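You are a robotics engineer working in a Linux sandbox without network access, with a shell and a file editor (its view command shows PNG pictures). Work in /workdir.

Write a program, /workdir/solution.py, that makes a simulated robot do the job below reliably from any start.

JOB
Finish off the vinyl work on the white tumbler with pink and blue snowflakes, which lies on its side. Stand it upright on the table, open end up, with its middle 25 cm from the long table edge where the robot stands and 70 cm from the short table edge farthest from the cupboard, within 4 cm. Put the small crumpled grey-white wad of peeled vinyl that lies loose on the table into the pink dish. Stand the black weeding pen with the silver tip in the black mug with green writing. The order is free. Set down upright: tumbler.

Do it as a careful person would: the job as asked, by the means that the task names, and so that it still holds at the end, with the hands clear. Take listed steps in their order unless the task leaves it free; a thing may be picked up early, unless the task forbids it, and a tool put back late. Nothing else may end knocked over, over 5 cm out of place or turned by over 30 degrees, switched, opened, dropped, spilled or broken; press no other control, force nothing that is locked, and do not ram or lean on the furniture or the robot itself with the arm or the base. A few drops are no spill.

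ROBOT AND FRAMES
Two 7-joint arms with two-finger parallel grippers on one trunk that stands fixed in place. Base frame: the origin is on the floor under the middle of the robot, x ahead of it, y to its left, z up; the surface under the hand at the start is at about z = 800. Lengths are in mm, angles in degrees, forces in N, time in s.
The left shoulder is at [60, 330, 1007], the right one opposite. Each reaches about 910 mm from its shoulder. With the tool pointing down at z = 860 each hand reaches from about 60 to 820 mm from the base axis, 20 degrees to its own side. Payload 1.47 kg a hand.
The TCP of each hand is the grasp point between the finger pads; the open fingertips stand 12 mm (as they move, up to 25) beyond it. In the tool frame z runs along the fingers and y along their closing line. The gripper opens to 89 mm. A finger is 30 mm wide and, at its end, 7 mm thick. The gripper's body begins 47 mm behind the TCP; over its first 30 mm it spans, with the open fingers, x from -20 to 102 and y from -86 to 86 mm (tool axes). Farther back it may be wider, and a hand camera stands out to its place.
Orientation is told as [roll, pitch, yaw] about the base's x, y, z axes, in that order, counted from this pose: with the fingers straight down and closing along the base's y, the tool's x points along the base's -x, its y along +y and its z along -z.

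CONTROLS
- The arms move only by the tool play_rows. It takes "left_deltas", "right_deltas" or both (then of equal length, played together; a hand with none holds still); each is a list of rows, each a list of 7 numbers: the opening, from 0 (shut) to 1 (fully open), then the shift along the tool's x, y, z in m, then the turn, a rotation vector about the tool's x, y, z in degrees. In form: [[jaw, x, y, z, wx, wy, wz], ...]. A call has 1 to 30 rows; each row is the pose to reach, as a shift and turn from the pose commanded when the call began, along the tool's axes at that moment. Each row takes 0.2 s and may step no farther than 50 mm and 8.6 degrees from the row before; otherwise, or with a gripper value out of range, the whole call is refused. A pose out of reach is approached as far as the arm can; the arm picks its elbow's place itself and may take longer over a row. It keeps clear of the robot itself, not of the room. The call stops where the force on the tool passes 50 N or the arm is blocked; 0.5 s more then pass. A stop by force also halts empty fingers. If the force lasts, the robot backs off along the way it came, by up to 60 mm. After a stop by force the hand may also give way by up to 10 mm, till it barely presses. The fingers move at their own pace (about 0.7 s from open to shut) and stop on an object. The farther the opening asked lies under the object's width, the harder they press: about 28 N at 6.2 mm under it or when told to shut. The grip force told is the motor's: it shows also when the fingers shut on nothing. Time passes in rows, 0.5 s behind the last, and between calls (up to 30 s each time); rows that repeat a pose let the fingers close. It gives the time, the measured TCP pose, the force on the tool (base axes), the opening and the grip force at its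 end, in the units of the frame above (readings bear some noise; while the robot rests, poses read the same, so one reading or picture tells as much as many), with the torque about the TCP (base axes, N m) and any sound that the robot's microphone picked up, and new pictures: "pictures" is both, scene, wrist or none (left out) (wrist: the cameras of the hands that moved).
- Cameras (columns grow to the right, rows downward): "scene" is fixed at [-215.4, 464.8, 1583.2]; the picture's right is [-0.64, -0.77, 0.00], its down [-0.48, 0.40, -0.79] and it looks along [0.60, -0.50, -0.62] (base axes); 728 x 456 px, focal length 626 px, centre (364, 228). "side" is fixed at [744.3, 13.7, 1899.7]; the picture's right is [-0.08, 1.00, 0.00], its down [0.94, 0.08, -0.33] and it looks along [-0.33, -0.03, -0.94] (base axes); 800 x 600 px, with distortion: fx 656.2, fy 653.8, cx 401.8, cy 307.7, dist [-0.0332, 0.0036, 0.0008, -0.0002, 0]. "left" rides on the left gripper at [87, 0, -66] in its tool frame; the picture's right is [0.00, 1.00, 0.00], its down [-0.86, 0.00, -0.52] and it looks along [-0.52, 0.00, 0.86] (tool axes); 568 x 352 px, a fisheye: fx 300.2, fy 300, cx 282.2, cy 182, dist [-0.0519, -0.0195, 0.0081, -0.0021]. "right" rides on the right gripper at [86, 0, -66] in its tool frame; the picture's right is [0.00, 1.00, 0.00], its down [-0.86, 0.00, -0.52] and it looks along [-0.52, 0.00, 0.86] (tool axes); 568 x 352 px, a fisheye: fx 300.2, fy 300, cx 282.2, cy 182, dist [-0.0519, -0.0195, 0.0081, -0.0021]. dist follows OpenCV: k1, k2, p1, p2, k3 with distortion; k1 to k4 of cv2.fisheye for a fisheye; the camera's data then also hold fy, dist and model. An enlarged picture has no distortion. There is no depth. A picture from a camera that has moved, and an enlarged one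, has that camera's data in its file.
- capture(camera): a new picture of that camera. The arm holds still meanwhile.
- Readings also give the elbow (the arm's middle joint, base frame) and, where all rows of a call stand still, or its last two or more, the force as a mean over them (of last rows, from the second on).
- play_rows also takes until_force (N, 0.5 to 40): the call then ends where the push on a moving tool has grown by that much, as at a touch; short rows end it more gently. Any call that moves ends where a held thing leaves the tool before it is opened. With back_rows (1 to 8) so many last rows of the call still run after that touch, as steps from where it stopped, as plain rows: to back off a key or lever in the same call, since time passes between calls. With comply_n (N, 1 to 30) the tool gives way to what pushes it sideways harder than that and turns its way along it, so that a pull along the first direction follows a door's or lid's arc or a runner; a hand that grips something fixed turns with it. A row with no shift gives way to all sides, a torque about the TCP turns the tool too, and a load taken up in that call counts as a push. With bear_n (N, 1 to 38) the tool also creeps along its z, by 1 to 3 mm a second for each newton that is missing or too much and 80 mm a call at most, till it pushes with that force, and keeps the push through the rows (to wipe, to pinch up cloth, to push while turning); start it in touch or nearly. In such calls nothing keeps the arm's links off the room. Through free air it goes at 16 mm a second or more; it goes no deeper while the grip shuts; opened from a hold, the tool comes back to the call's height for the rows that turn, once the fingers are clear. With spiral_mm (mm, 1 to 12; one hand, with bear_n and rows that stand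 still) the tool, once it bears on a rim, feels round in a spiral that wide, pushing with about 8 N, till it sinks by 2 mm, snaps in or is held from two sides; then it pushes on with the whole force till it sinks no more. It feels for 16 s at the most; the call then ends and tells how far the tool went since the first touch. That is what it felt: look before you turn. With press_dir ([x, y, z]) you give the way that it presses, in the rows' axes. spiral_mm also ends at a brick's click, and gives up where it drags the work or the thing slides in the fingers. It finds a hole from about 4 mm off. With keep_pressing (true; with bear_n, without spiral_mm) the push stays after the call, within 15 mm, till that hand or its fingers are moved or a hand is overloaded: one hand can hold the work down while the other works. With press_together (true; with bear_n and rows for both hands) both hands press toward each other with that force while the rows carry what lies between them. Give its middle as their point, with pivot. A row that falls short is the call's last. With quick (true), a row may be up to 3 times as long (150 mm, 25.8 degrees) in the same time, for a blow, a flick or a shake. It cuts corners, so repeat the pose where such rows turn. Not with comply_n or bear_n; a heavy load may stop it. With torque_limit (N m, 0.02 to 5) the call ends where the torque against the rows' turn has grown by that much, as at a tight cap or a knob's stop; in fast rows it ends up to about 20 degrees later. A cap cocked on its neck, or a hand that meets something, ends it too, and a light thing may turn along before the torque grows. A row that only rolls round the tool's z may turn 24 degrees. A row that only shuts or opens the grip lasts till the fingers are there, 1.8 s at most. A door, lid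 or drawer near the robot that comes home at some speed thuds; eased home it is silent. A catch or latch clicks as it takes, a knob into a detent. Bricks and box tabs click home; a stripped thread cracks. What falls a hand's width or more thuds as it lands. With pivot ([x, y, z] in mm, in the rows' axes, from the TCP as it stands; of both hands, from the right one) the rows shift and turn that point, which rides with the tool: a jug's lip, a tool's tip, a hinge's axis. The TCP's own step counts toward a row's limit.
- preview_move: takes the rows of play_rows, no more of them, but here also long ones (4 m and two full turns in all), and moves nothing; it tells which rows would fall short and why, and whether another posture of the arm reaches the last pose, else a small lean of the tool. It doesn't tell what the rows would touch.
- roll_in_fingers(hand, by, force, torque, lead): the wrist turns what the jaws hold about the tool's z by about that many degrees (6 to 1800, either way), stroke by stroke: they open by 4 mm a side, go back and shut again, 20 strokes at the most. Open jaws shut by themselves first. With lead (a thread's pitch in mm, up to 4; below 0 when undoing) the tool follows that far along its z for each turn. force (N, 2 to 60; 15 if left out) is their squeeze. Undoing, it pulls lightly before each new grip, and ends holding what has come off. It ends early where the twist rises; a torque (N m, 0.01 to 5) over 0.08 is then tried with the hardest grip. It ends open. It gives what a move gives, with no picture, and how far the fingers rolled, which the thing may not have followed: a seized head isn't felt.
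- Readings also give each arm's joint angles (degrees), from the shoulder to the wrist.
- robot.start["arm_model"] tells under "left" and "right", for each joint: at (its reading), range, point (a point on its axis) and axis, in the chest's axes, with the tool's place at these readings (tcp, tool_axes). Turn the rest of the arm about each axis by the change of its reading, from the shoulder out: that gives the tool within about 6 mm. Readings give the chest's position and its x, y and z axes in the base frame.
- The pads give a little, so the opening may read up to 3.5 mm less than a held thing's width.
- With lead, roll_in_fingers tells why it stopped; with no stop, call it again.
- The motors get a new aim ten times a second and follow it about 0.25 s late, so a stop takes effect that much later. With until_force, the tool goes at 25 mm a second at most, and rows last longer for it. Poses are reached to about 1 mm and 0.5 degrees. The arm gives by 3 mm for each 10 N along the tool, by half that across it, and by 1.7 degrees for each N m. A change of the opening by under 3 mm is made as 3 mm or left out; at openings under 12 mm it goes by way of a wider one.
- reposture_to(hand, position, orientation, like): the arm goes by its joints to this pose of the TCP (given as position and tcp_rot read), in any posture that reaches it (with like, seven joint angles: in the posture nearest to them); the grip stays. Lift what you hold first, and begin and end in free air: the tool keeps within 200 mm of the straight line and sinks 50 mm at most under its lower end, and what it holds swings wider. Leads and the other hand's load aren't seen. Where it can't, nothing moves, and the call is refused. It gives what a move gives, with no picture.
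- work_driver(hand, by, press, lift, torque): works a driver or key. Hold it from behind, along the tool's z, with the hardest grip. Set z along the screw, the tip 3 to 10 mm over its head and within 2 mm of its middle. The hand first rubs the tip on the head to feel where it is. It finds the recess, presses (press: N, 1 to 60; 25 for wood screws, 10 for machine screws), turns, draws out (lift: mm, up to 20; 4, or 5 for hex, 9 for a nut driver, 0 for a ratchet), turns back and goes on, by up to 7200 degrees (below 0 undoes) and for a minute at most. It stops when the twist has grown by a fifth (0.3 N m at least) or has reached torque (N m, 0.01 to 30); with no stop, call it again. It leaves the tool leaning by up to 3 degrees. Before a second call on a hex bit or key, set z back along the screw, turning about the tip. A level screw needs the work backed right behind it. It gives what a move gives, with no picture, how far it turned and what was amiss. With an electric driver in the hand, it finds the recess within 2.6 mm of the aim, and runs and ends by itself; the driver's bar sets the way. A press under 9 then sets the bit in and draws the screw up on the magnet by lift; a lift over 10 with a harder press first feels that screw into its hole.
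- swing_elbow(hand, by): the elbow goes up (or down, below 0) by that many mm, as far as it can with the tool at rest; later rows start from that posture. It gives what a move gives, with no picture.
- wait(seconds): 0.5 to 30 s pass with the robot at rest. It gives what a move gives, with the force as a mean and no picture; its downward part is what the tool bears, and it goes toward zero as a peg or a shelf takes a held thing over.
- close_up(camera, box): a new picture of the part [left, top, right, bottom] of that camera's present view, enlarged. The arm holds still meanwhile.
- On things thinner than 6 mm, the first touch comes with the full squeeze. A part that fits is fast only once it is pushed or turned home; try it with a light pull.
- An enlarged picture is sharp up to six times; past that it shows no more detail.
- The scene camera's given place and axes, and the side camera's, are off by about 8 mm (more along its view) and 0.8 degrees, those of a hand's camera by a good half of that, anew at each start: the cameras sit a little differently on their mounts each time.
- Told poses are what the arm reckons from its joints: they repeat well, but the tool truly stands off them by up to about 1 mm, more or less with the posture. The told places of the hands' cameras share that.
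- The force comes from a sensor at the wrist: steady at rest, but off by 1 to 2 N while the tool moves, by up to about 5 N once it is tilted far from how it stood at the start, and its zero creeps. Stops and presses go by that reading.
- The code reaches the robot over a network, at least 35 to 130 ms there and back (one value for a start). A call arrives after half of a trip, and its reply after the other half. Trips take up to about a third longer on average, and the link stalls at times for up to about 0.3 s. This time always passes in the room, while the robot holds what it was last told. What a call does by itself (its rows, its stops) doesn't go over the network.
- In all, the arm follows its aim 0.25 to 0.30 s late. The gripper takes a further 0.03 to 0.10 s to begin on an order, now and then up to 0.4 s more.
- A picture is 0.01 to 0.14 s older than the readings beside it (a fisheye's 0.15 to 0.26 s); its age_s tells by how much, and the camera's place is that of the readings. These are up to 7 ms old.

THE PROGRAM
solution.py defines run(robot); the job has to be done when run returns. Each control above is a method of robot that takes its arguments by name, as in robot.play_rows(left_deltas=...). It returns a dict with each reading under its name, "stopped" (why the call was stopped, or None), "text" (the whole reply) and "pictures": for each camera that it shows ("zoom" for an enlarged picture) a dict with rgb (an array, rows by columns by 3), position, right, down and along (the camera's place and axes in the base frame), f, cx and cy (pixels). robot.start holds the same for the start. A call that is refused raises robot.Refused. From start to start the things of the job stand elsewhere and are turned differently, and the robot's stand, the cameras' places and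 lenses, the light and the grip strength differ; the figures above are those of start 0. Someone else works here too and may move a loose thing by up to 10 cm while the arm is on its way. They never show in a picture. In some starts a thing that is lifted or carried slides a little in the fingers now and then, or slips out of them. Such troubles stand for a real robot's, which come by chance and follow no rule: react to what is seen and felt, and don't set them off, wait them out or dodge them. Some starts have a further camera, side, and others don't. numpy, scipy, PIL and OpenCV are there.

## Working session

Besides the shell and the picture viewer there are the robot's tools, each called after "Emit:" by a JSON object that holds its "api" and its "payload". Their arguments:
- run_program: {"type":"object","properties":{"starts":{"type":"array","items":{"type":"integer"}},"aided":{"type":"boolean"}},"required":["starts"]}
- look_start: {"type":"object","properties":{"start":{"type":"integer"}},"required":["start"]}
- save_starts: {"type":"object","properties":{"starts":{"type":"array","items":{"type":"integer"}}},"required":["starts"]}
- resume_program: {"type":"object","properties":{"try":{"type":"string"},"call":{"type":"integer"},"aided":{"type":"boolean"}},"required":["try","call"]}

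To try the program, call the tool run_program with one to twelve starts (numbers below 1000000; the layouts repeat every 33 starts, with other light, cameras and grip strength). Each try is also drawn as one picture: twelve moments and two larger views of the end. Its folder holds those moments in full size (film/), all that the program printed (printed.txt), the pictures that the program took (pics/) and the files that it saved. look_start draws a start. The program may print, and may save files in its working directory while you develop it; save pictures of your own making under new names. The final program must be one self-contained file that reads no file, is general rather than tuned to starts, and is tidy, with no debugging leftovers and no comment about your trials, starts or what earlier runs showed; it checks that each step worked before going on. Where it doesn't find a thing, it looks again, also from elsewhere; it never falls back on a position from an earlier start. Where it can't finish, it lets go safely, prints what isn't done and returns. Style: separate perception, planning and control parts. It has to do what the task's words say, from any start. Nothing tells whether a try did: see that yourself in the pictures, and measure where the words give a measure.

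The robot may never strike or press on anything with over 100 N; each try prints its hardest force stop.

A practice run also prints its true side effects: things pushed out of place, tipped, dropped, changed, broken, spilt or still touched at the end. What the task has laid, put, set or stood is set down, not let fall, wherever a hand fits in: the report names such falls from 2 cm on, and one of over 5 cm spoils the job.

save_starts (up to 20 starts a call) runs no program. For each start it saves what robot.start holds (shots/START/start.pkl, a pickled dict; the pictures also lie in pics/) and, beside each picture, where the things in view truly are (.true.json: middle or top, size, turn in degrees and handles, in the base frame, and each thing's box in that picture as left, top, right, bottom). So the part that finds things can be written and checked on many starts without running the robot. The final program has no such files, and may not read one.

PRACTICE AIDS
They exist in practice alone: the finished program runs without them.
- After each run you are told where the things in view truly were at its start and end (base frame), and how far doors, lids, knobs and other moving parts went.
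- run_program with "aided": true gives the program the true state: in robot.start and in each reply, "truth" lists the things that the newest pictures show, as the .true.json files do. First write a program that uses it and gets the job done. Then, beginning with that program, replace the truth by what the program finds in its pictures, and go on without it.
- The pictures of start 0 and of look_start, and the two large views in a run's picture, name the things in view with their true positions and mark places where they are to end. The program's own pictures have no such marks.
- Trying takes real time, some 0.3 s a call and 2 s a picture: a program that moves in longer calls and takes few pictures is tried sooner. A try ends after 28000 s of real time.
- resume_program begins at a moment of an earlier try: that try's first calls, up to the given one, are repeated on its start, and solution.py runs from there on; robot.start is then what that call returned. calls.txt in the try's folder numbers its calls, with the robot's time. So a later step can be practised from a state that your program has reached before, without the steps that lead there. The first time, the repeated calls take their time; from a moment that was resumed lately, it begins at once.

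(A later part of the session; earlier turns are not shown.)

View /workdir/dev/a.png

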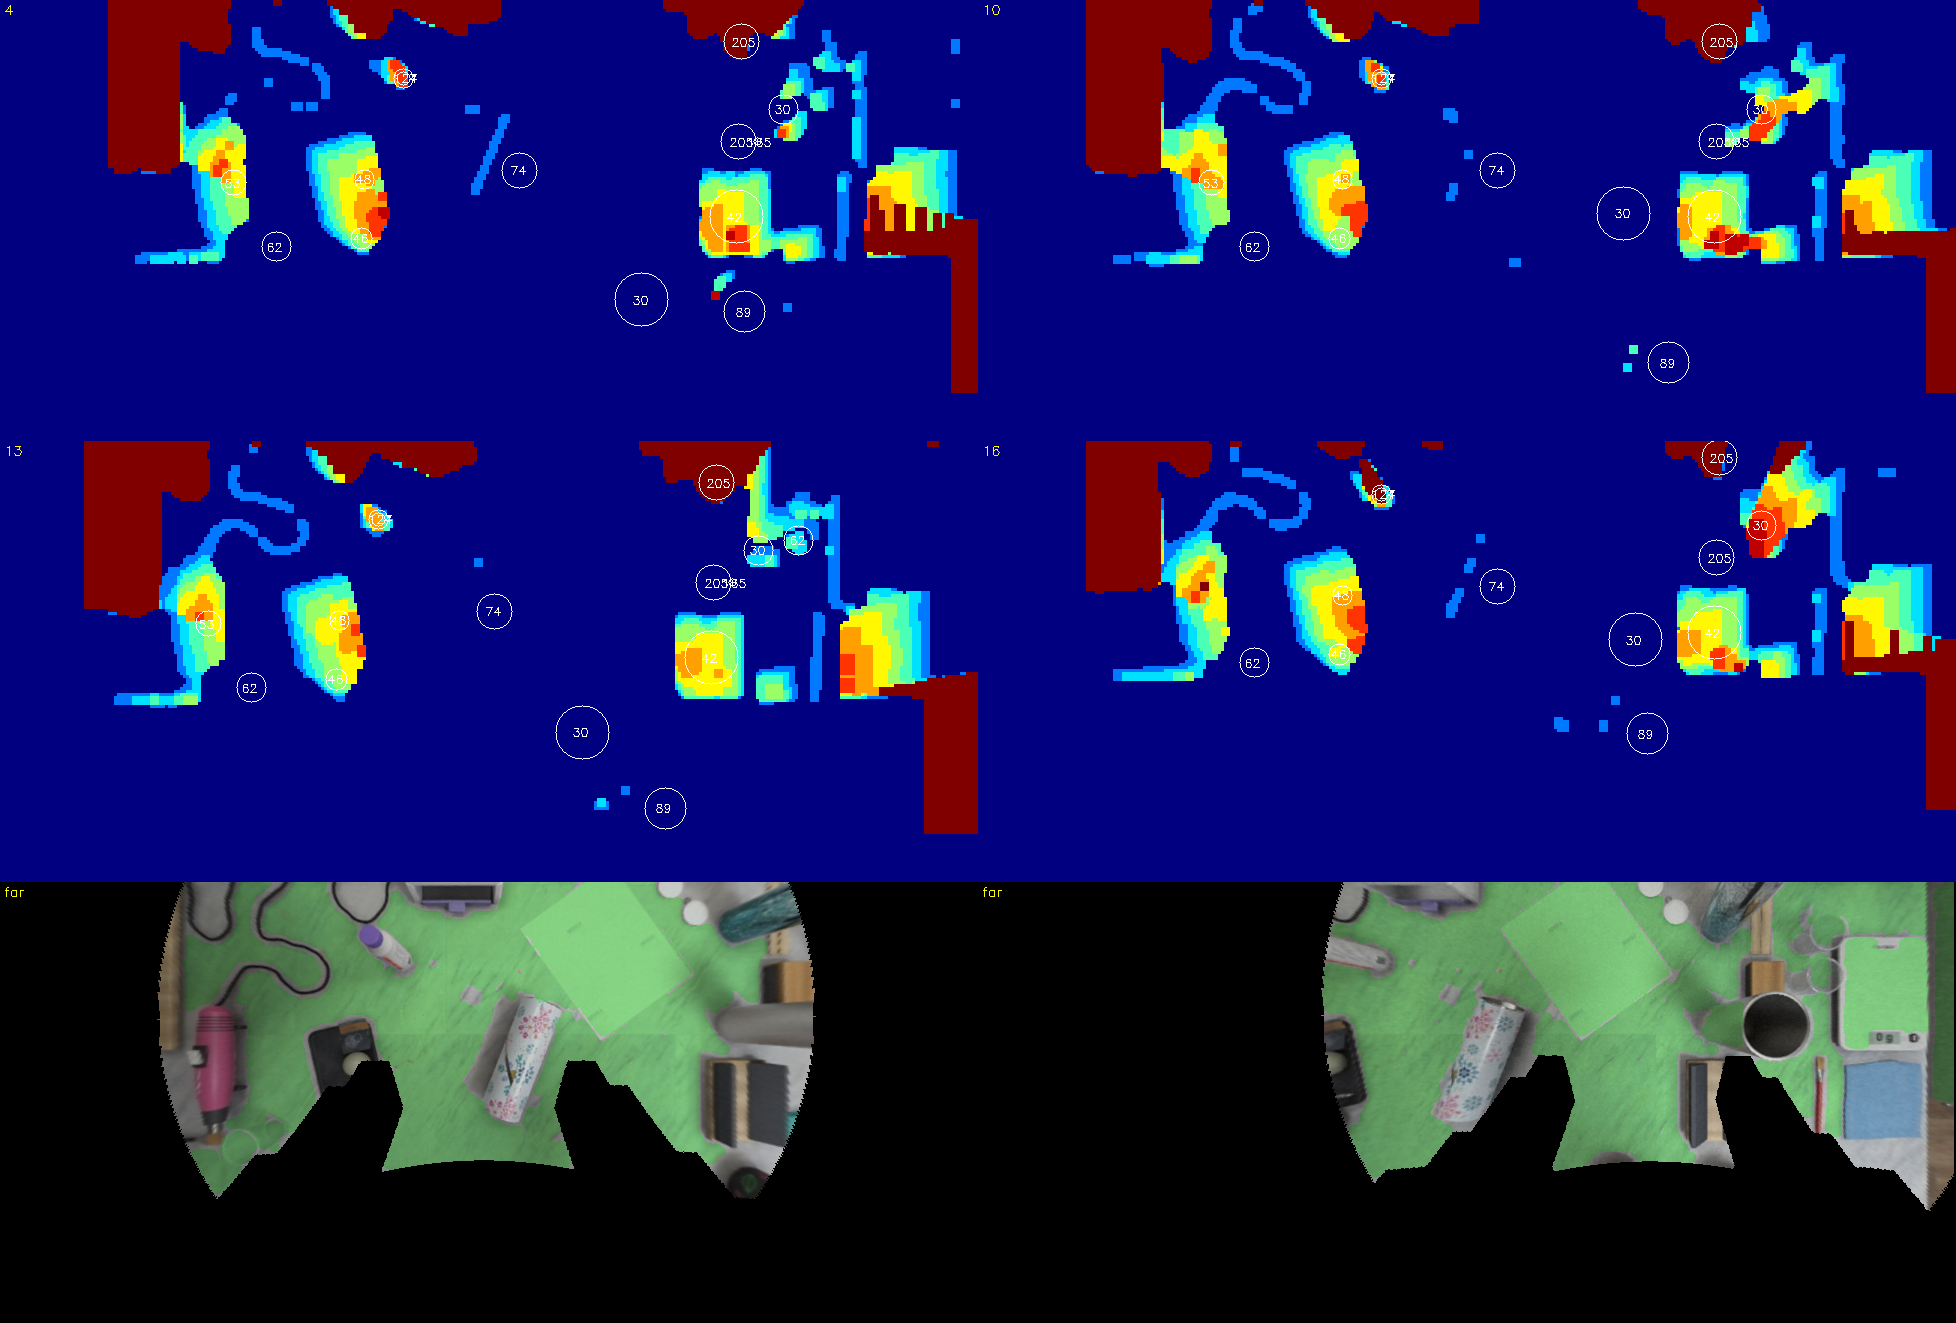

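```bash
cd /workdir; ls -la . src dev exp; wc -l src/*.py; cat src/00_head.py src/10_things.py
```

```text
.:
total 52
drwxr-xr-x  9 agent agent  4096 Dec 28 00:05 .
drwxr-xr-x 22 root  root   4096 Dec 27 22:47 ..
drwxr-xr-x  2 agent agent  4096 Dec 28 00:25 dev
drwxr-xr-x  2 agent agent  4096 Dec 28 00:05 exp
-rw-r--r--  1 agent agent   365 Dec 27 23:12 lib_dev.py
drwxr-xr-x  2 agent agent  4096 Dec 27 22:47 pics
drwxr-xr-x 23 agent agent  4096 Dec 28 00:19 runs
drwxr-xr-x 25 agent agent  4096 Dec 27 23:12 shots
-rw-r--r--  1 agent agent 12243 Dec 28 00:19 solution.py
drwxr-xr-x  2 agent agent  4096 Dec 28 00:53 src
drwxr-xr-x  3 agent agent  4096 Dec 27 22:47 start0
-rw-r--r--  1 agent agent     0 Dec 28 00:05 trace.txt

dev:
total 17944
drwxr-xr-x 2 agent agent    4096 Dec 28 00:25 .
drwxr-xr-x 9 agent agent    4096 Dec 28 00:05 ..
-rw-r--r-- 1 agent agent  587189 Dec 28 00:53 a.png
-rw-r--r-- 1 agent agent  841388 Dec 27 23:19 b.png
-rw-r--r-- 1 agent agent    2108 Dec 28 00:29 d.py
-rw-r--r-- 1 agent agent    1300 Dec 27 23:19 g.py
-rw-r--r-- 1 agent agent     796 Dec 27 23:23 k.py
-rw-r--r-- 1 agent agent 3623729 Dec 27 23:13 m_left_0.png
-rw-r--r-- 1 agent agent 4923631 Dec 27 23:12 m_scene_0.png
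-rw-r--r-- 1 agent agent 4268685 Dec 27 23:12 m_scene_12.png
-rw-r--r-- 1 agent agent 4081811 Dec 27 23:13 m_side_0.png
-rw-r--r-- 1 agent agent    1685 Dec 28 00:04 p.py
-rw-r--r-- 1 agent agent     846 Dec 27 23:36 show.py
-rw-r--r-- 1 agent agent     133 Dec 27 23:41 sub.py

exp:
total 52
drwxr-xr-x 2 agent agent 4096 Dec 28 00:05 .
drwxr-xr-x 9 agent agent 4096 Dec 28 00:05 ..
-rw-r--r-- 1 agent agent 8135 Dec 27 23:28 aided_job.py
-rw-r--r-- 1 agent agent 9835 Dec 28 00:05 aj.py
-rw-r--r-- 1 agent agent 3094 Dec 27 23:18 base.py
-rw-r--r-- 1 agent agent 1063 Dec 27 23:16 e1.py
-rw-r--r-- 1 agent agent 1191 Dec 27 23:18 e2.py
-rw-r--r-- 1 agent agent 1402 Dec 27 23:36 e3.py
-rw-r--r-- 1 agent agent  355 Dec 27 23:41 e4.py
-rw-r--r-- 1 agent agent  375 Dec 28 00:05 e5.py

src:
total 96
drwxr-xr-x 2 agent agent  4096 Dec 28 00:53 .
drwxr-xr-x 9 agent agent  4096 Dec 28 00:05 ..
-rw-r--r-- 1 agent agent  3803 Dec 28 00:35 00_head.py
-rw-r--r-- 1 agent agent  5637 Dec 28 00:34 10_things.py
-rw-r--r-- 1 agent agent  8430 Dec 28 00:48 20_view.py
-rw-r--r-- 1 agent agent  6059 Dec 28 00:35 21_table.py
-rw-r--r-- 1 agent agent  8993 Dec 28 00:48 22_find.py
-rw-r--r-- 1 agent agent  8275 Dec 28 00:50 23_rods.py
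-rw-r--r-- 1 agent agent  2742 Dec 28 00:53 24_clutter.py
-rw-r--r-- 1 agent agent  3983 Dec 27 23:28 30_arm.py
-rw-r--r-- 1 agent agent  2801 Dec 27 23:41 31_room.py
-rw-r--r-- 1 agent agent 14806 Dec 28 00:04 32_plan.py
-rw-r--r-- 1 agent agent  3482 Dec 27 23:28 40_control.py
  123 src/00_head.py
  147 src/10_things.py
  200 src/20_view.py
  115 src/21_table.py
  173 src/22_find.py
  160 src/23_rods.py
   51 src/24_clutter.py
   86 src/30_arm.py
   61 src/31_room.py
  324 src/32_plan.py
   90 src/40_control.py
 1530 total
"""Finish the vinyl work: wad into the dish, pen into the mug, tumbler upright.

Parts: geometry helpers, perception (pictures to things), planning (things to
hand poses), control (hand poses to robot calls) and the job that ties them.
Lengths are in mm and angles in degrees, in the robot's base frame.
"""
import itertools
from dataclasses import dataclass, field

import cv2
import numpy as np
from scipy import ndimage
from scipy.optimize import least_squares
from scipy.spatial.transform import Rotation

SIDES = ("left", "right")
UP = np.array([0.0, 0.0, 1.0])

# The job.
FROM_LONG_EDGE = 250.0
FROM_SHORT_EDGE = 700.0
GOAL_TOLERANCE = 40.0

# The things.
NOMINAL_TABLE_Z = 800.0
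TUMBLER_RADIUS, TUMBLER_LENGTH = 37.0, 205.0
TUMBLER_WRAP = 213.0  # with the vinyl that stands over its bottom
DISH_RADIUS, DISH_HEIGHT, DISH_FLOOR_RADIUS, DISH_FLOOR = 54.0, 30.0, 33.0, 4.0
MUG_RADIUS, MUG_HEIGHT, MUG_FLOOR, MUG_HANDLE_REACH = 43.5, 89.0, 12.0, 77.0
PEN_RADIUS, PEN_LENGTH, PEN_CONE = 6.0, 137.0, 24.0
WAD_RADIUS, WAD_HEIGHT = 8.5, 12.0

# The part of the room in which the things are looked for.
SURVEY_LOW, SURVEY_HIGH = (100.0, -800.0), (980.0, 1150.0)

# The hand.
FULL_OPENING = 88.8
TOOL_DOWN = np.diag([-1.0, 1.0, -1.0])
CAMERA_PLACE = np.array([87.0, 0.0, -66.0])
CAMERA_TILT = 31.0


# ---------------------------------------------------------------------------
# Geometry
# ---------------------------------------------------------------------------

def other_side(side):
    return "right" if side == "left" else "left"


def unit(vector):
    vector = np.asarray(vector, float)
    return vector / np.linalg.norm(vector)


def heading(angle):
    """Level unit vector (or vectors) at the given angle from the base's x."""
    angle = np.radians(angle)
    return np.stack([np.cos(angle), np.sin(angle), np.zeros_like(angle)], -1)


def bearing(vector):
    return float(np.degrees(np.arctan2(vector[1], vector[0])))


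def wrap(angle):
    return (angle + 180.0) % 360.0 - 180.0


def level_distance(a, b):
    return float(np.hypot(a[0] - b[0], a[1] - b[1]))


def at_height(point, z):
    return np.array([point[0], point[1], z], float)


def turn_about(axis, angle):
    return cv2.Rodrigues(np.asarray(axis, float) * np.radians(angle))[0]


def turn_between(first, second):
    """Rotation vector (degrees, base axes) that takes one frame to the other."""
    return Rotation.from_matrix(second @ first.T).as_rotvec(degrees=True)


def tool_axes(yaw, tilt=0.0):
    """Fingers down with the camera toward `yaw`, then tipped toward the camera."""
    return turn_about(UP, yaw + 180.0) @ turn_about([0, 1, 0], tilt) @ TOOL_DOWN


@dataclass
class Pose:
    """Place and axes (as columns) of a tool."""
    p: np.ndarray
    axes: np.ndarray

    def shifted(self, shift):
        return Pose(self.p + shift, self.axes)

    def backed(self, distance):
        return self.shifted(-distance * self.axes[:, 2])

    def to_base(self, points):
        return self.p + np.asarray(points) @ self.axes.T

    def to_tool(self, points):
        return (np.asarray(points) - self.p) @ self.axes

    def steps_to(self, other, length, angle):
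        """Poses along the straight way to `other`, no farther apart than given."""
        shift, turn = other.p - self.p, turn_between(self.axes, other.axes)
        count = max(1, int(np.ceil(max(np.linalg.norm(shift) / length,
                                       np.linalg.norm(turn) / angle))))
        return [Pose(self.p + shift * k / count, turn_about(turn, k / count) @ self.axes)
                for k in range(1, count + 1)]


def read_pose(readings, side):
    turn = Rotation.from_euler("xyz", readings[f"{side}_tcp_rot"], degrees=True)
    return Pose(np.array(readings[f"{side}_position"], float), turn.as_matrix() @ TOOL_DOWN)


# ---------------------------------------------------------------------------
# What is known of the table and the things on it
# ---------------------------------------------------------------------------

def hoops(centres, axis, radius):
    """Points on circles of a radius around each of the centres."""
    across = unit(np.cross(axis, [0.1, 0.7, 0.7] if abs(axis[0]) > 0.5 else [1.0, 0.0, 0.0]))
    ring = heading(np.arange(0.0, 360.0, 20.0))[:, :2] @ [across, np.cross(axis, across)]
    return (np.reshape(centres, (-1, 1, 3)) + radius * ring).reshape(-1, 3)


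@dataclass
class Rod:
    """The tumbler or the pen: `axis` runs from the end that is to stand."""
    foot: np.ndarray
    axis: np.ndarray
    length: float
    radius: float

    def at(self, distance):
        return self.foot + np.multiply.outer(distance, self.axis)

    @property
    def centre(self):
        return self.at(self.length / 2)

    @property
    def lowest(self):
        ends = self.at(np.array([0.0, self.length]))
        return ends[:, 2].min() - self.radius * np.hypot(*self.axis[:2])

    def reversed(self):
        return Rod(self.at(self.length), -self.axis, self.length, self.radius)

    def in_tool(self, pose):
        return Rod(pose.to_tool(self.foot), self.axis @ pose.axes, self.length, self.radius)

    def in_base(self, pose):
        return Rod(pose.to_base(self.foot), pose.axes @ self.axis, self.length, self.radius)

    def spheres(self):
        count = int(self.length / self.radius) + 1
        centres = self.at(np.linspace(self.radius, self.length - self.radius, count))
        return np.c_[centres, np.full(count, self.radius)]

    def outlines(self):
        return [hoops(self.at(np.array([-6.0, self.length + 6.0])), self.axis, self.radius + 4.0)]

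    def distance(self, points):
        along = (points - self.foot) @ self.axis
        beside = np.linalg.norm(points - self.at(along), axis=-1) - self.radius
        beyond = np.abs(along - self.length / 2) - self.length / 2
        return np.where((beside < 0) | (beyond < 0), np.maximum(beside, beyond),
                        np.hypot(beside, beyond))


def wall_distance(points, centre, low, high):
    """Distance to a round wall that runs from `low` to `high` (radius, height)."""
    offset = points - centre
    section = np.stack([np.hypot(offset[..., 0], offset[..., 1]), offset[..., 2]], -1) - low
    span = np.subtract(high, low)
    share = np.clip(section @ span / (span @ span), 0.0, 1.0)
    return np.linalg.norm(section - share[..., None] * span, axis=-1)


@dataclass
class Wad:
    centre: np.ndarray

    def outlines(self):
        return [hoops(self.centre, UP, WAD_RADIUS + 3.0)]

    def distance(self, points):
        return np.linalg.norm(points - self.centre, axis=-1) - WAD_RADIUS


@dataclass
class Dish:
    """`centre` lies on the table; `scraps` are the wads that lie in the dish."""
    centre: np.ndarray
    scraps: list = field(default_factory=list)

    def outlines(self):
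        return [np.vstack([hoops(self.centre, UP, DISH_FLOOR_RADIUS + 4.0),
                           hoops(self.centre + DISH_HEIGHT * UP, UP, DISH_RADIUS + 4.0)])]

    def distance(self, points):
        wall = wall_distance(points, self.centre, (DISH_FLOOR_RADIUS, 1.0),
                             (DISH_RADIUS - 1.0, DISH_HEIGHT - 1.0)) - 1.0
        return np.min([wall] + [scrap.distance(points) for scrap in self.scraps], axis=0)


@dataclass
class Mug:
    """`centre` lies on the table; `handle` is the handle's bearing, if it was seen."""
    centre: np.ndarray
    handle: float = None

    def outlines(self):
        parts = [hoops([self.centre, self.centre + MUG_HEIGHT * UP], UP, MUG_RADIUS + 4.0)]
        if self.handle is not None:
            bow = [self.centre + reach * heading(self.handle) + height * UP
                   for reach in (MUG_RADIUS, MUG_HANDLE_REACH - 8.0) for height in (15.0, 80.0)]
            parts.append(hoops(bow, UP, 11.0))
        return parts

    def distance(self, points):
        radius = MUG_RADIUS - 2.0
        wall = wall_distance(points, self.centre, (radius, 0.0), (radius, MUG_HEIGHT - 2.0)) - 2.0
        radius = MUG_HANDLE_REACH - 16.0
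        if self.handle is None:
            handle = wall_distance(points, self.centre, (radius, 0.0), (radius, 66.0)) - 16.0
        else:
            foot = self.centre + radius * heading(self.handle)
            handle = wall_distance(points, foot, (0.0, 0.0), (0.0, 66.0)) - 16.0
        return np.minimum(wall, handle)


@dataclass
class Scene:
    """All that is known; a thing that has not been found is None."""
    table_z: float = NOMINAL_TABLE_Z
    long_edge: tuple = None
    short_edge: tuple = None
    clutter: object = None
    tumbler: Rod = None
    pen: Rod = None
    wad: Wad = None
    dish: Dish = None
    mug: Mug = None

    def inside_table(self, points):
        """Distance from the nearer of the known edges (inward normal, offset)."""
        depths = [points @ edge[0] - edge[1] for edge in (self.long_edge, self.short_edge) if edge]
        return np.min(depths + [np.full(np.shape(points)[:-1], 1e3)], axis=0)

    def tumbler_goal(self):
        normals = np.array([self.long_edge[0][:2], self.short_edge[0][:2]])
        offsets = [self.long_edge[1] + FROM_LONG_EDGE, self.short_edge[1] + FROM_SHORT_EDGE]
        return at_height(np.linalg.solve(normals, offsets), self.table_z)

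    def things(self, without=None):
        names = ("tumbler", "pen", "wad", "dish", "mug")
        return [getattr(self, name) for name in names
                if name != without and getattr(self, name) is not None]
```

```bash
cd /workdir; cat src/20_view.py src/21_table.py
```

```text
# ---------------------------------------------------------------------------
# Perception: pictures and maps
# ---------------------------------------------------------------------------

def blur(image, sigma):
    return cv2.GaussianBlur(image.astype(np.float32), (0, 0), sigma)


def masked_blur(image, mask, sigma):
    """Local mean of an image over the pixels of a mask."""
    weight = mask.astype(np.float32)
    if image.ndim == 3:
        return blur(image * weight[..., None], sigma) / (blur(weight, sigma)[..., None] + 1e-6)
    return blur(image * weight, sigma) / (blur(weight, sigma) + 1e-6)


def ramp(values, low, high):
    """0 at `low`, 1 at `high` and straight between them."""
    return np.clip((values - low) / (high - low), 0.0, 1.0)


def disc(radius):
    return cv2.getStructuringElement(cv2.MORPH_ELLIPSE, (2 * int(radius) + 1,) * 2)


def best_cell(score):
    return np.array(np.unravel_index(np.argmax(score), score.shape))


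class Grid:
    """A level map: rows run along the base's x and columns along its y."""

    def __init__(self, low, high, step):
        self.low, self.step = np.array(low[:2], float), float(step)
        self.shape = tuple(int(n) + 1 for n in (np.array(high[:2]) - self.low) / step)

    @classmethod
    def around(cls, centre, reach, step):
        return cls(centre[:2] - reach, centre[:2] + reach, step)

    def coarser(self, step):
        return Grid(self.low, self.place(np.subtract(self.shape, 1), 0.0), step)

    def place(self, cells, z):
        level = self.low + self.step * np.asarray(cells, float)
        return np.concatenate([level, np.full(level.shape[:-1] + (1,), z)], -1)

    def cell(self, points):
        return (np.asarray(points)[..., :2] - self.low) / self.step

    def points(self, z):
        return self.place(np.moveaxis(np.indices(self.shape), 0, -1), z)


@dataclass
class Camera:
    """What is learnt about a hand's camera.

    `mount` (shift and turn in the tool's axes) corrects its told place and
    `tint` is the colour that it gives to the grey table.
    """
    side: str
    mount: np.ndarray = field(default_factory=lambda: np.zeros(6))
    tint: np.ndarray = None


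class View:
    """A picture of a hand's camera; in `colour` the table is about (1, 1, 1)."""

    def __init__(self, picture, camera, tool, opening):
        self.camera, self.tool = camera, tool
        self.height, self.width = picture["rgb"].shape[:2]
        self.focal = np.array([picture["f"], picture.get("fy", picture["f"])], float)
        self.middle = np.array([picture["cx"], picture["cy"]], float)
        self.lens = picture["dist"] if picture.get("model") == "fisheye" else None
        told = np.column_stack([picture[name] for name in ("right", "down", "along")])
        self.told = Pose(np.array(picture["position"], float),
                         Rotation.from_matrix(told).as_matrix())
        self.clear = self.clear_pixels(opening)
        self.colour = self.balanced(picture["rgb"].astype(np.float32) + 2.0)

    def frame(self, mount=None):
        mount = self.camera.mount if mount is None else mount
        return Pose(self.told.p + self.tool.axes @ mount[:3],
                    turn_about(self.tool.axes @ mount[3:], 1.0) @ self.told.axes)

    @property
    def position(self):
        return self.frame().p

    def pixels(self, points):
        local = self.frame().to_tool(points)
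        if self.lens is None:
            scale = 1.0 / np.maximum(local[..., 2], 1e-3)
        else:
            radius = np.hypot(local[..., 0], local[..., 1]) + 1e-9
            angle = np.minimum(np.arctan2(radius, local[..., 2]), 1.4)
            scale = angle * np.polyval([*self.lens[::-1], 1.0], angle ** 2) / radius
        return local[..., :2] * scale[..., None] * self.focal + self.middle

    def rays(self, pixels):
        """Directions in the camera's own axes."""
        flat = (np.asarray(pixels, float) - self.middle) / self.focal
        if self.lens is not None:
            angles = np.linspace(0.0, 1.3, 200)
            radius = np.linalg.norm(flat, axis=-1) + 1e-9
            angle = np.interp(radius, angles * np.polyval([*self.lens[::-1], 1.0], angles ** 2),
                              angles)
            flat = flat * (np.tan(angle) / radius)[..., None]
        return np.concatenate([flat, np.ones(flat.shape[:-1] + (1,))], -1)

    def ground(self, rays, z, mount=None):
        """Where rays meet a level plane."""
        frame = self.frame(mount)
        rays = rays @ frame.axes.T
        return frame.p + rays * ((z - frame.p[2]) / np.minimum(rays[..., 2:], -1e-3))

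    def behind(self, points, z):
        """The places on a level plane that the points hide."""
        rays = points - self.position
        return self.position + rays * ((z - self.position[2]) / np.minimum(rays[..., 2:], -1e-3))

    def pixel_size(self, points):
        return np.linalg.norm(points - self.position, axis=-1) / self.focal[0]

    def clear_pixels(self, opening):
        """Marks what is neither the lens's dark rim nor the camera's own fingers."""
        clear = np.ones((self.height, self.width), np.uint8)
        for sign in (1.0, -1.0):
            for box in finger_boxes(opening):
                outline = self.pixels(self.tool.to_base(box * [1.0, sign, 1.0]))
                outline = np.clip(outline, -2e4, 2e4).astype(np.int32)
                cv2.fillConvexPoly(clear, cv2.convexHull(outline), 0)
        if self.lens is not None:
            rows, columns = np.indices(clear.shape)
            clear[np.hypot(columns - self.width / 2, rows - self.height / 2) > 282.0] = 0
        return clear

    def balanced(self, rgb):
        """Divides the picture by its commonest light grey, which is the table's."""
        def common_grey(colours, spread):
            light = lightness(colours)
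            usable = (light > 0.5 * np.percentile(light, 85)) & (saturation(colours) < spread)
            return np.median(colours[usable] if usable.sum() > 20 else colours, axis=0)
        colours = rgb[self.clear > 0][::7] if self.clear.sum() > 500 else rgb.reshape(-1, 3)
        if self.camera.tint is None:
            grey = common_grey(colours, 0.3)
            self.camera.tint = grey / grey.mean()
        return rgb / (self.camera.tint * common_grey(colours / self.camera.tint, 0.1).mean())

    def sample(self, points, image=None):
        """Values of an image (the colour, if none is given) at points, and where they are seen."""
        pixels = self.pixels(points).astype(np.float32)
        shape, flat = pixels.shape[:-1], pixels.reshape(-1, 2)
        padded = np.full((-(-len(flat) // 512) * 512, 2), -9.0, np.float32)
        padded[:len(flat)] = np.clip(flat, -9.0, 9e3)

        def read(source, method, border):
            values = cv2.remap(source, padded.reshape(-1, 512, 2), None, method, borderMode=border)
            return values.reshape(len(padded), -1)[:len(flat)].reshape(shape + source.shape[2:])
        values = read(self.colour if image is None else image, cv2.INTER_LINEAR,
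                      cv2.BORDER_REPLICATE)
        return values, read(self.clear, cv2.INTER_NEAREST, cv2.BORDER_CONSTANT) > 0

    def map(self, grid, z):
        """The colours on a level plane, and where the plane is seen."""
        middle = grid.place(np.array(grid.shape) / 2, z)
        pixels_per_cell = grid.step / self.pixel_size(middle)
        image = blur(self.colour, 0.4 * pixels_per_cell) if pixels_per_cell > 1.5 else self.colour
        return self.sample(grid.points(z), image)


def finger_boxes(opening):
    """Corners of boxes that cover one finger and its links, in the tool's frame."""
    pad, tip = opening / 2, fingertip_reach(opening)
    return [np.array(list(itertools.product(*spans))) for spans in (
        ((-17.0, 17.0), (pad - 2.5, pad + 10.0), (tip - 55.0, tip + 4.0)),
        ((-17.0, 17.0), (pad - 2.5, pad + 16.0), (tip - 55.0, tip - 11.0)),
        ((-15.0, 15.0), (pad - 6.0, pad + 23.0), (tip - 60.0, tip - 36.0)),
        ((-15.0, 15.0), (pad - 14.0, pad + 34.0), (tip - 75.0, tip - 48.0)))]


def lightness(colour):
    return colour.mean(axis=-1)


def redness(colour):
    return np.log(colour[..., 0] / colour[..., 1])


def blueness(colour):
    return np.log(colour[..., 2] / colour[..., 1])


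def saturation(colour):
    return np.ptp(np.log(colour), axis=-1)


def darkness(colour):
    return ramp(lightness(colour), 0.5, 0.3)
def grain_map(view, grid, z):
    """The fine pattern of the table top, and where it is seen."""
    colour, seen = view.map(grid, z)
    light = np.log(lightness(colour))
    seen &= (light > -0.6) & (saturation(colour) < 0.3)
    seen &= view.pixel_size(grid.points(z)) < 2.2
    return masked_blur(light, seen, 0.9) - masked_blur(light, seen, 5.0), seen


def matched_patches(first, second, grid, z, half=16, reach=9):
    """Places of the same patches in two grain maps, each with a 2 x 2 weight."""
    (pattern, seen), (other, other_seen) = first, second
    usable = cv2.erode(np.uint8(seen & other_seen), np.ones((2 * half + 7,) * 2, np.uint8)) > 0
    wide = half + reach
    for row, column in itertools.product(range(wide, grid.shape[0] - wide, 14),
                                         range(wide, grid.shape[1] - wide, 14)):
        if not usable[row, column]:
            continue
        score = cv2.matchTemplate(
            other[row - wide:row + wide + 1, column - wide:column + wide + 1],
            pattern[row - half:row + half + 1, column - half:column + half + 1],
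            cv2.TM_CCOEFF_NORMED)
        peak = best_cell(score)
        if score.max() < 0.6 or peak.min() == 0 or peak.max() == 2 * reach:
            continue
        top = score[peak[0] - 1:peak[0] + 2, peak[1] - 1:peak[1] + 2]
        cross = (top[2, 2] + top[0, 0] - top[0, 2] - top[2, 0]) / 4
        bend = -np.array([[top[0, 1] - 2 * top[1, 1] + top[2, 1], cross],
                          [cross, top[1, 0] - 2 * top[1, 1] + top[1, 2]]], float)
        if np.linalg.eigvalsh(bend)[0] < 0.01:
            continue
        shift = np.linalg.solve(bend, [(top[2, 1] - top[0, 1]) / 2, (top[1, 2] - top[1, 0]) / 2])
        cell = np.array([row, column])
        yield (grid.place(cell, z), grid.place(cell + peak - reach + shift, z),
               np.linalg.cholesky(bend / (1.05 - score.max())))


def calibrate(views, cameras, z):
    """Corrects the camera mounts so that all views agree on the table; gives its height."""
    grid = Grid(SURVEY_LOW, SURVEY_HIGH, 2.0)
    maps = [grain_map(view, grid, z) for view in views]
    pairs = []
    for i, j in itertools.combinations(range(len(views)), 2):
        matches = list(matched_patches(maps[i], maps[j], grid, z))
        if matches:
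            first, second, weights = map(np.array, zip(*matches))
            pairs.append((views[i], views[i].rays(views[i].pixels(first)),
                          views[j], views[j].rays(views[j].pixels(second)), weights))
    if sum(len(pair[4]) for pair in pairs) < 40:
        return z
    spread = np.r_[[4.0] * 3, [0.45] * 3, [4.0] * 3, [0.45] * 3, 3.0]

    def misses(values):
        mount, height = dict(zip(SIDES, values[:12].reshape(2, 6))), NOMINAL_TABLE_Z + values[12]
        apart = [np.einsum("ni,nij->nj", (a.ground(rays_a, height, mount[a.camera.side])
                                          - b.ground(rays_b, height, mount[b.camera.side]))[:, :2], weights)
                 for a, rays_a, b, rays_b, weights in pairs]
        return np.concatenate([np.concatenate(apart).ravel()] + [values / spread / 2] * 16)

    values = np.r_[cameras["left"].mount, cameras["right"].mount, z - NOMINAL_TABLE_Z]
    for loss, scale in (("soft_l1", 1.0), ("cauchy", 0.6)):
        values = least_squares(misses, values, loss=loss, f_scale=scale, x_scale=spread).x
    for side, mount in zip(SIDES, values[:12].reshape(2, 6)):
        cameras[side].mount = mount
    calibrate.info = (sum(len(pair[4]) for pair in pairs), np.median(np.abs(misses(values))))
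    return NOMINAL_TABLE_Z + values[12]


def pooled(views, grid, z, feature):
    """Mean of the maps `feature(view)` gives, nearer views counting more; and where it is seen."""
    total, weights = np.zeros(grid.shape), np.zeros(grid.shape)
    for view in views:
        values, seen = feature(view)
        weight = seen / np.maximum(view.pixel_size(grid.points(z)), 0.8) ** 3
        total += np.where(seen, values, 0.0) * weight
        weights += weight
    return np.float32(total / (weights + 1e-9)), weights > 0.03


def find_edges(views, z):
    """The table's edge at the robot and the one to its left, as (inward normal, offset)."""
    grid = Grid(SURVEY_LOW, SURVEY_HIGH, 2.0)

    def stone(view):
        colour, seen = view.map(grid, z)
        warmth = np.log(colour[..., 0] / colour[..., 2])
        return ramp(lightness(colour), 0.35, 0.85) * ramp(warmth, 0.4, 0.1), seen
    top, seen = pooled(views, grid, z, stone)

    def read(points):
        cells = np.moveaxis(grid.cell(points), -1, 0)
        return ndimage.map_coordinates(np.where(seen, top, np.nan), cells, order=1, cval=np.nan)

    def step(inward, offsets, along):
        """How clearly the table begins at each offset, on a line through `along`."""
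        line = offsets[:, None, None] * inward + along
        inside = np.minimum(read(line + 4.0 * inward), read(line + 25.0 * inward))
        return np.nan_to_num(inside - read(line - 4.0 * inward)).mean(axis=1)

    def middle_of_peak(offsets, scores):
        near = np.abs(offsets - offsets[np.argmax(scores)]) <= 6.0
        return np.average(offsets[near], weights=np.maximum(scores[near], 1e-6) ** 2)

    offsets, along = np.arange(SURVEY_LOW[0], 450.0), np.arange(-500.0, 800.0, 10.0)[:, None]
    trials = [(step(heading(turn), offsets, along * heading(turn + 90.0)), turn)
              for turn in np.arange(-12.0, 12.1, 0.2)]
    scores, turn = max(trials, key=lambda trial: trial[0].max())
    if scores.max() < 0.2:
        return None, None
    ahead, leftward = heading(turn), heading(turn + 90.0)
    long_edge = (ahead, middle_of_peak(offsets, scores))
    offsets = -np.arange(500.0, SURVEY_HIGH[1])
    scores = step(-leftward, offsets, (long_edge[1] + np.arange(10.0, 400.0, 5.0))[:, None] * ahead)
    find_edges.info = (max(t[0].max() for t in trials), scores.max(), np.max(scores[np.abs(offsets-offsets[np.argmax(scores)])>15]))
    return long_edge, (-leftward, middle_of_peak(offsets, scores)) if scores.max() > 0.15 else None
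```

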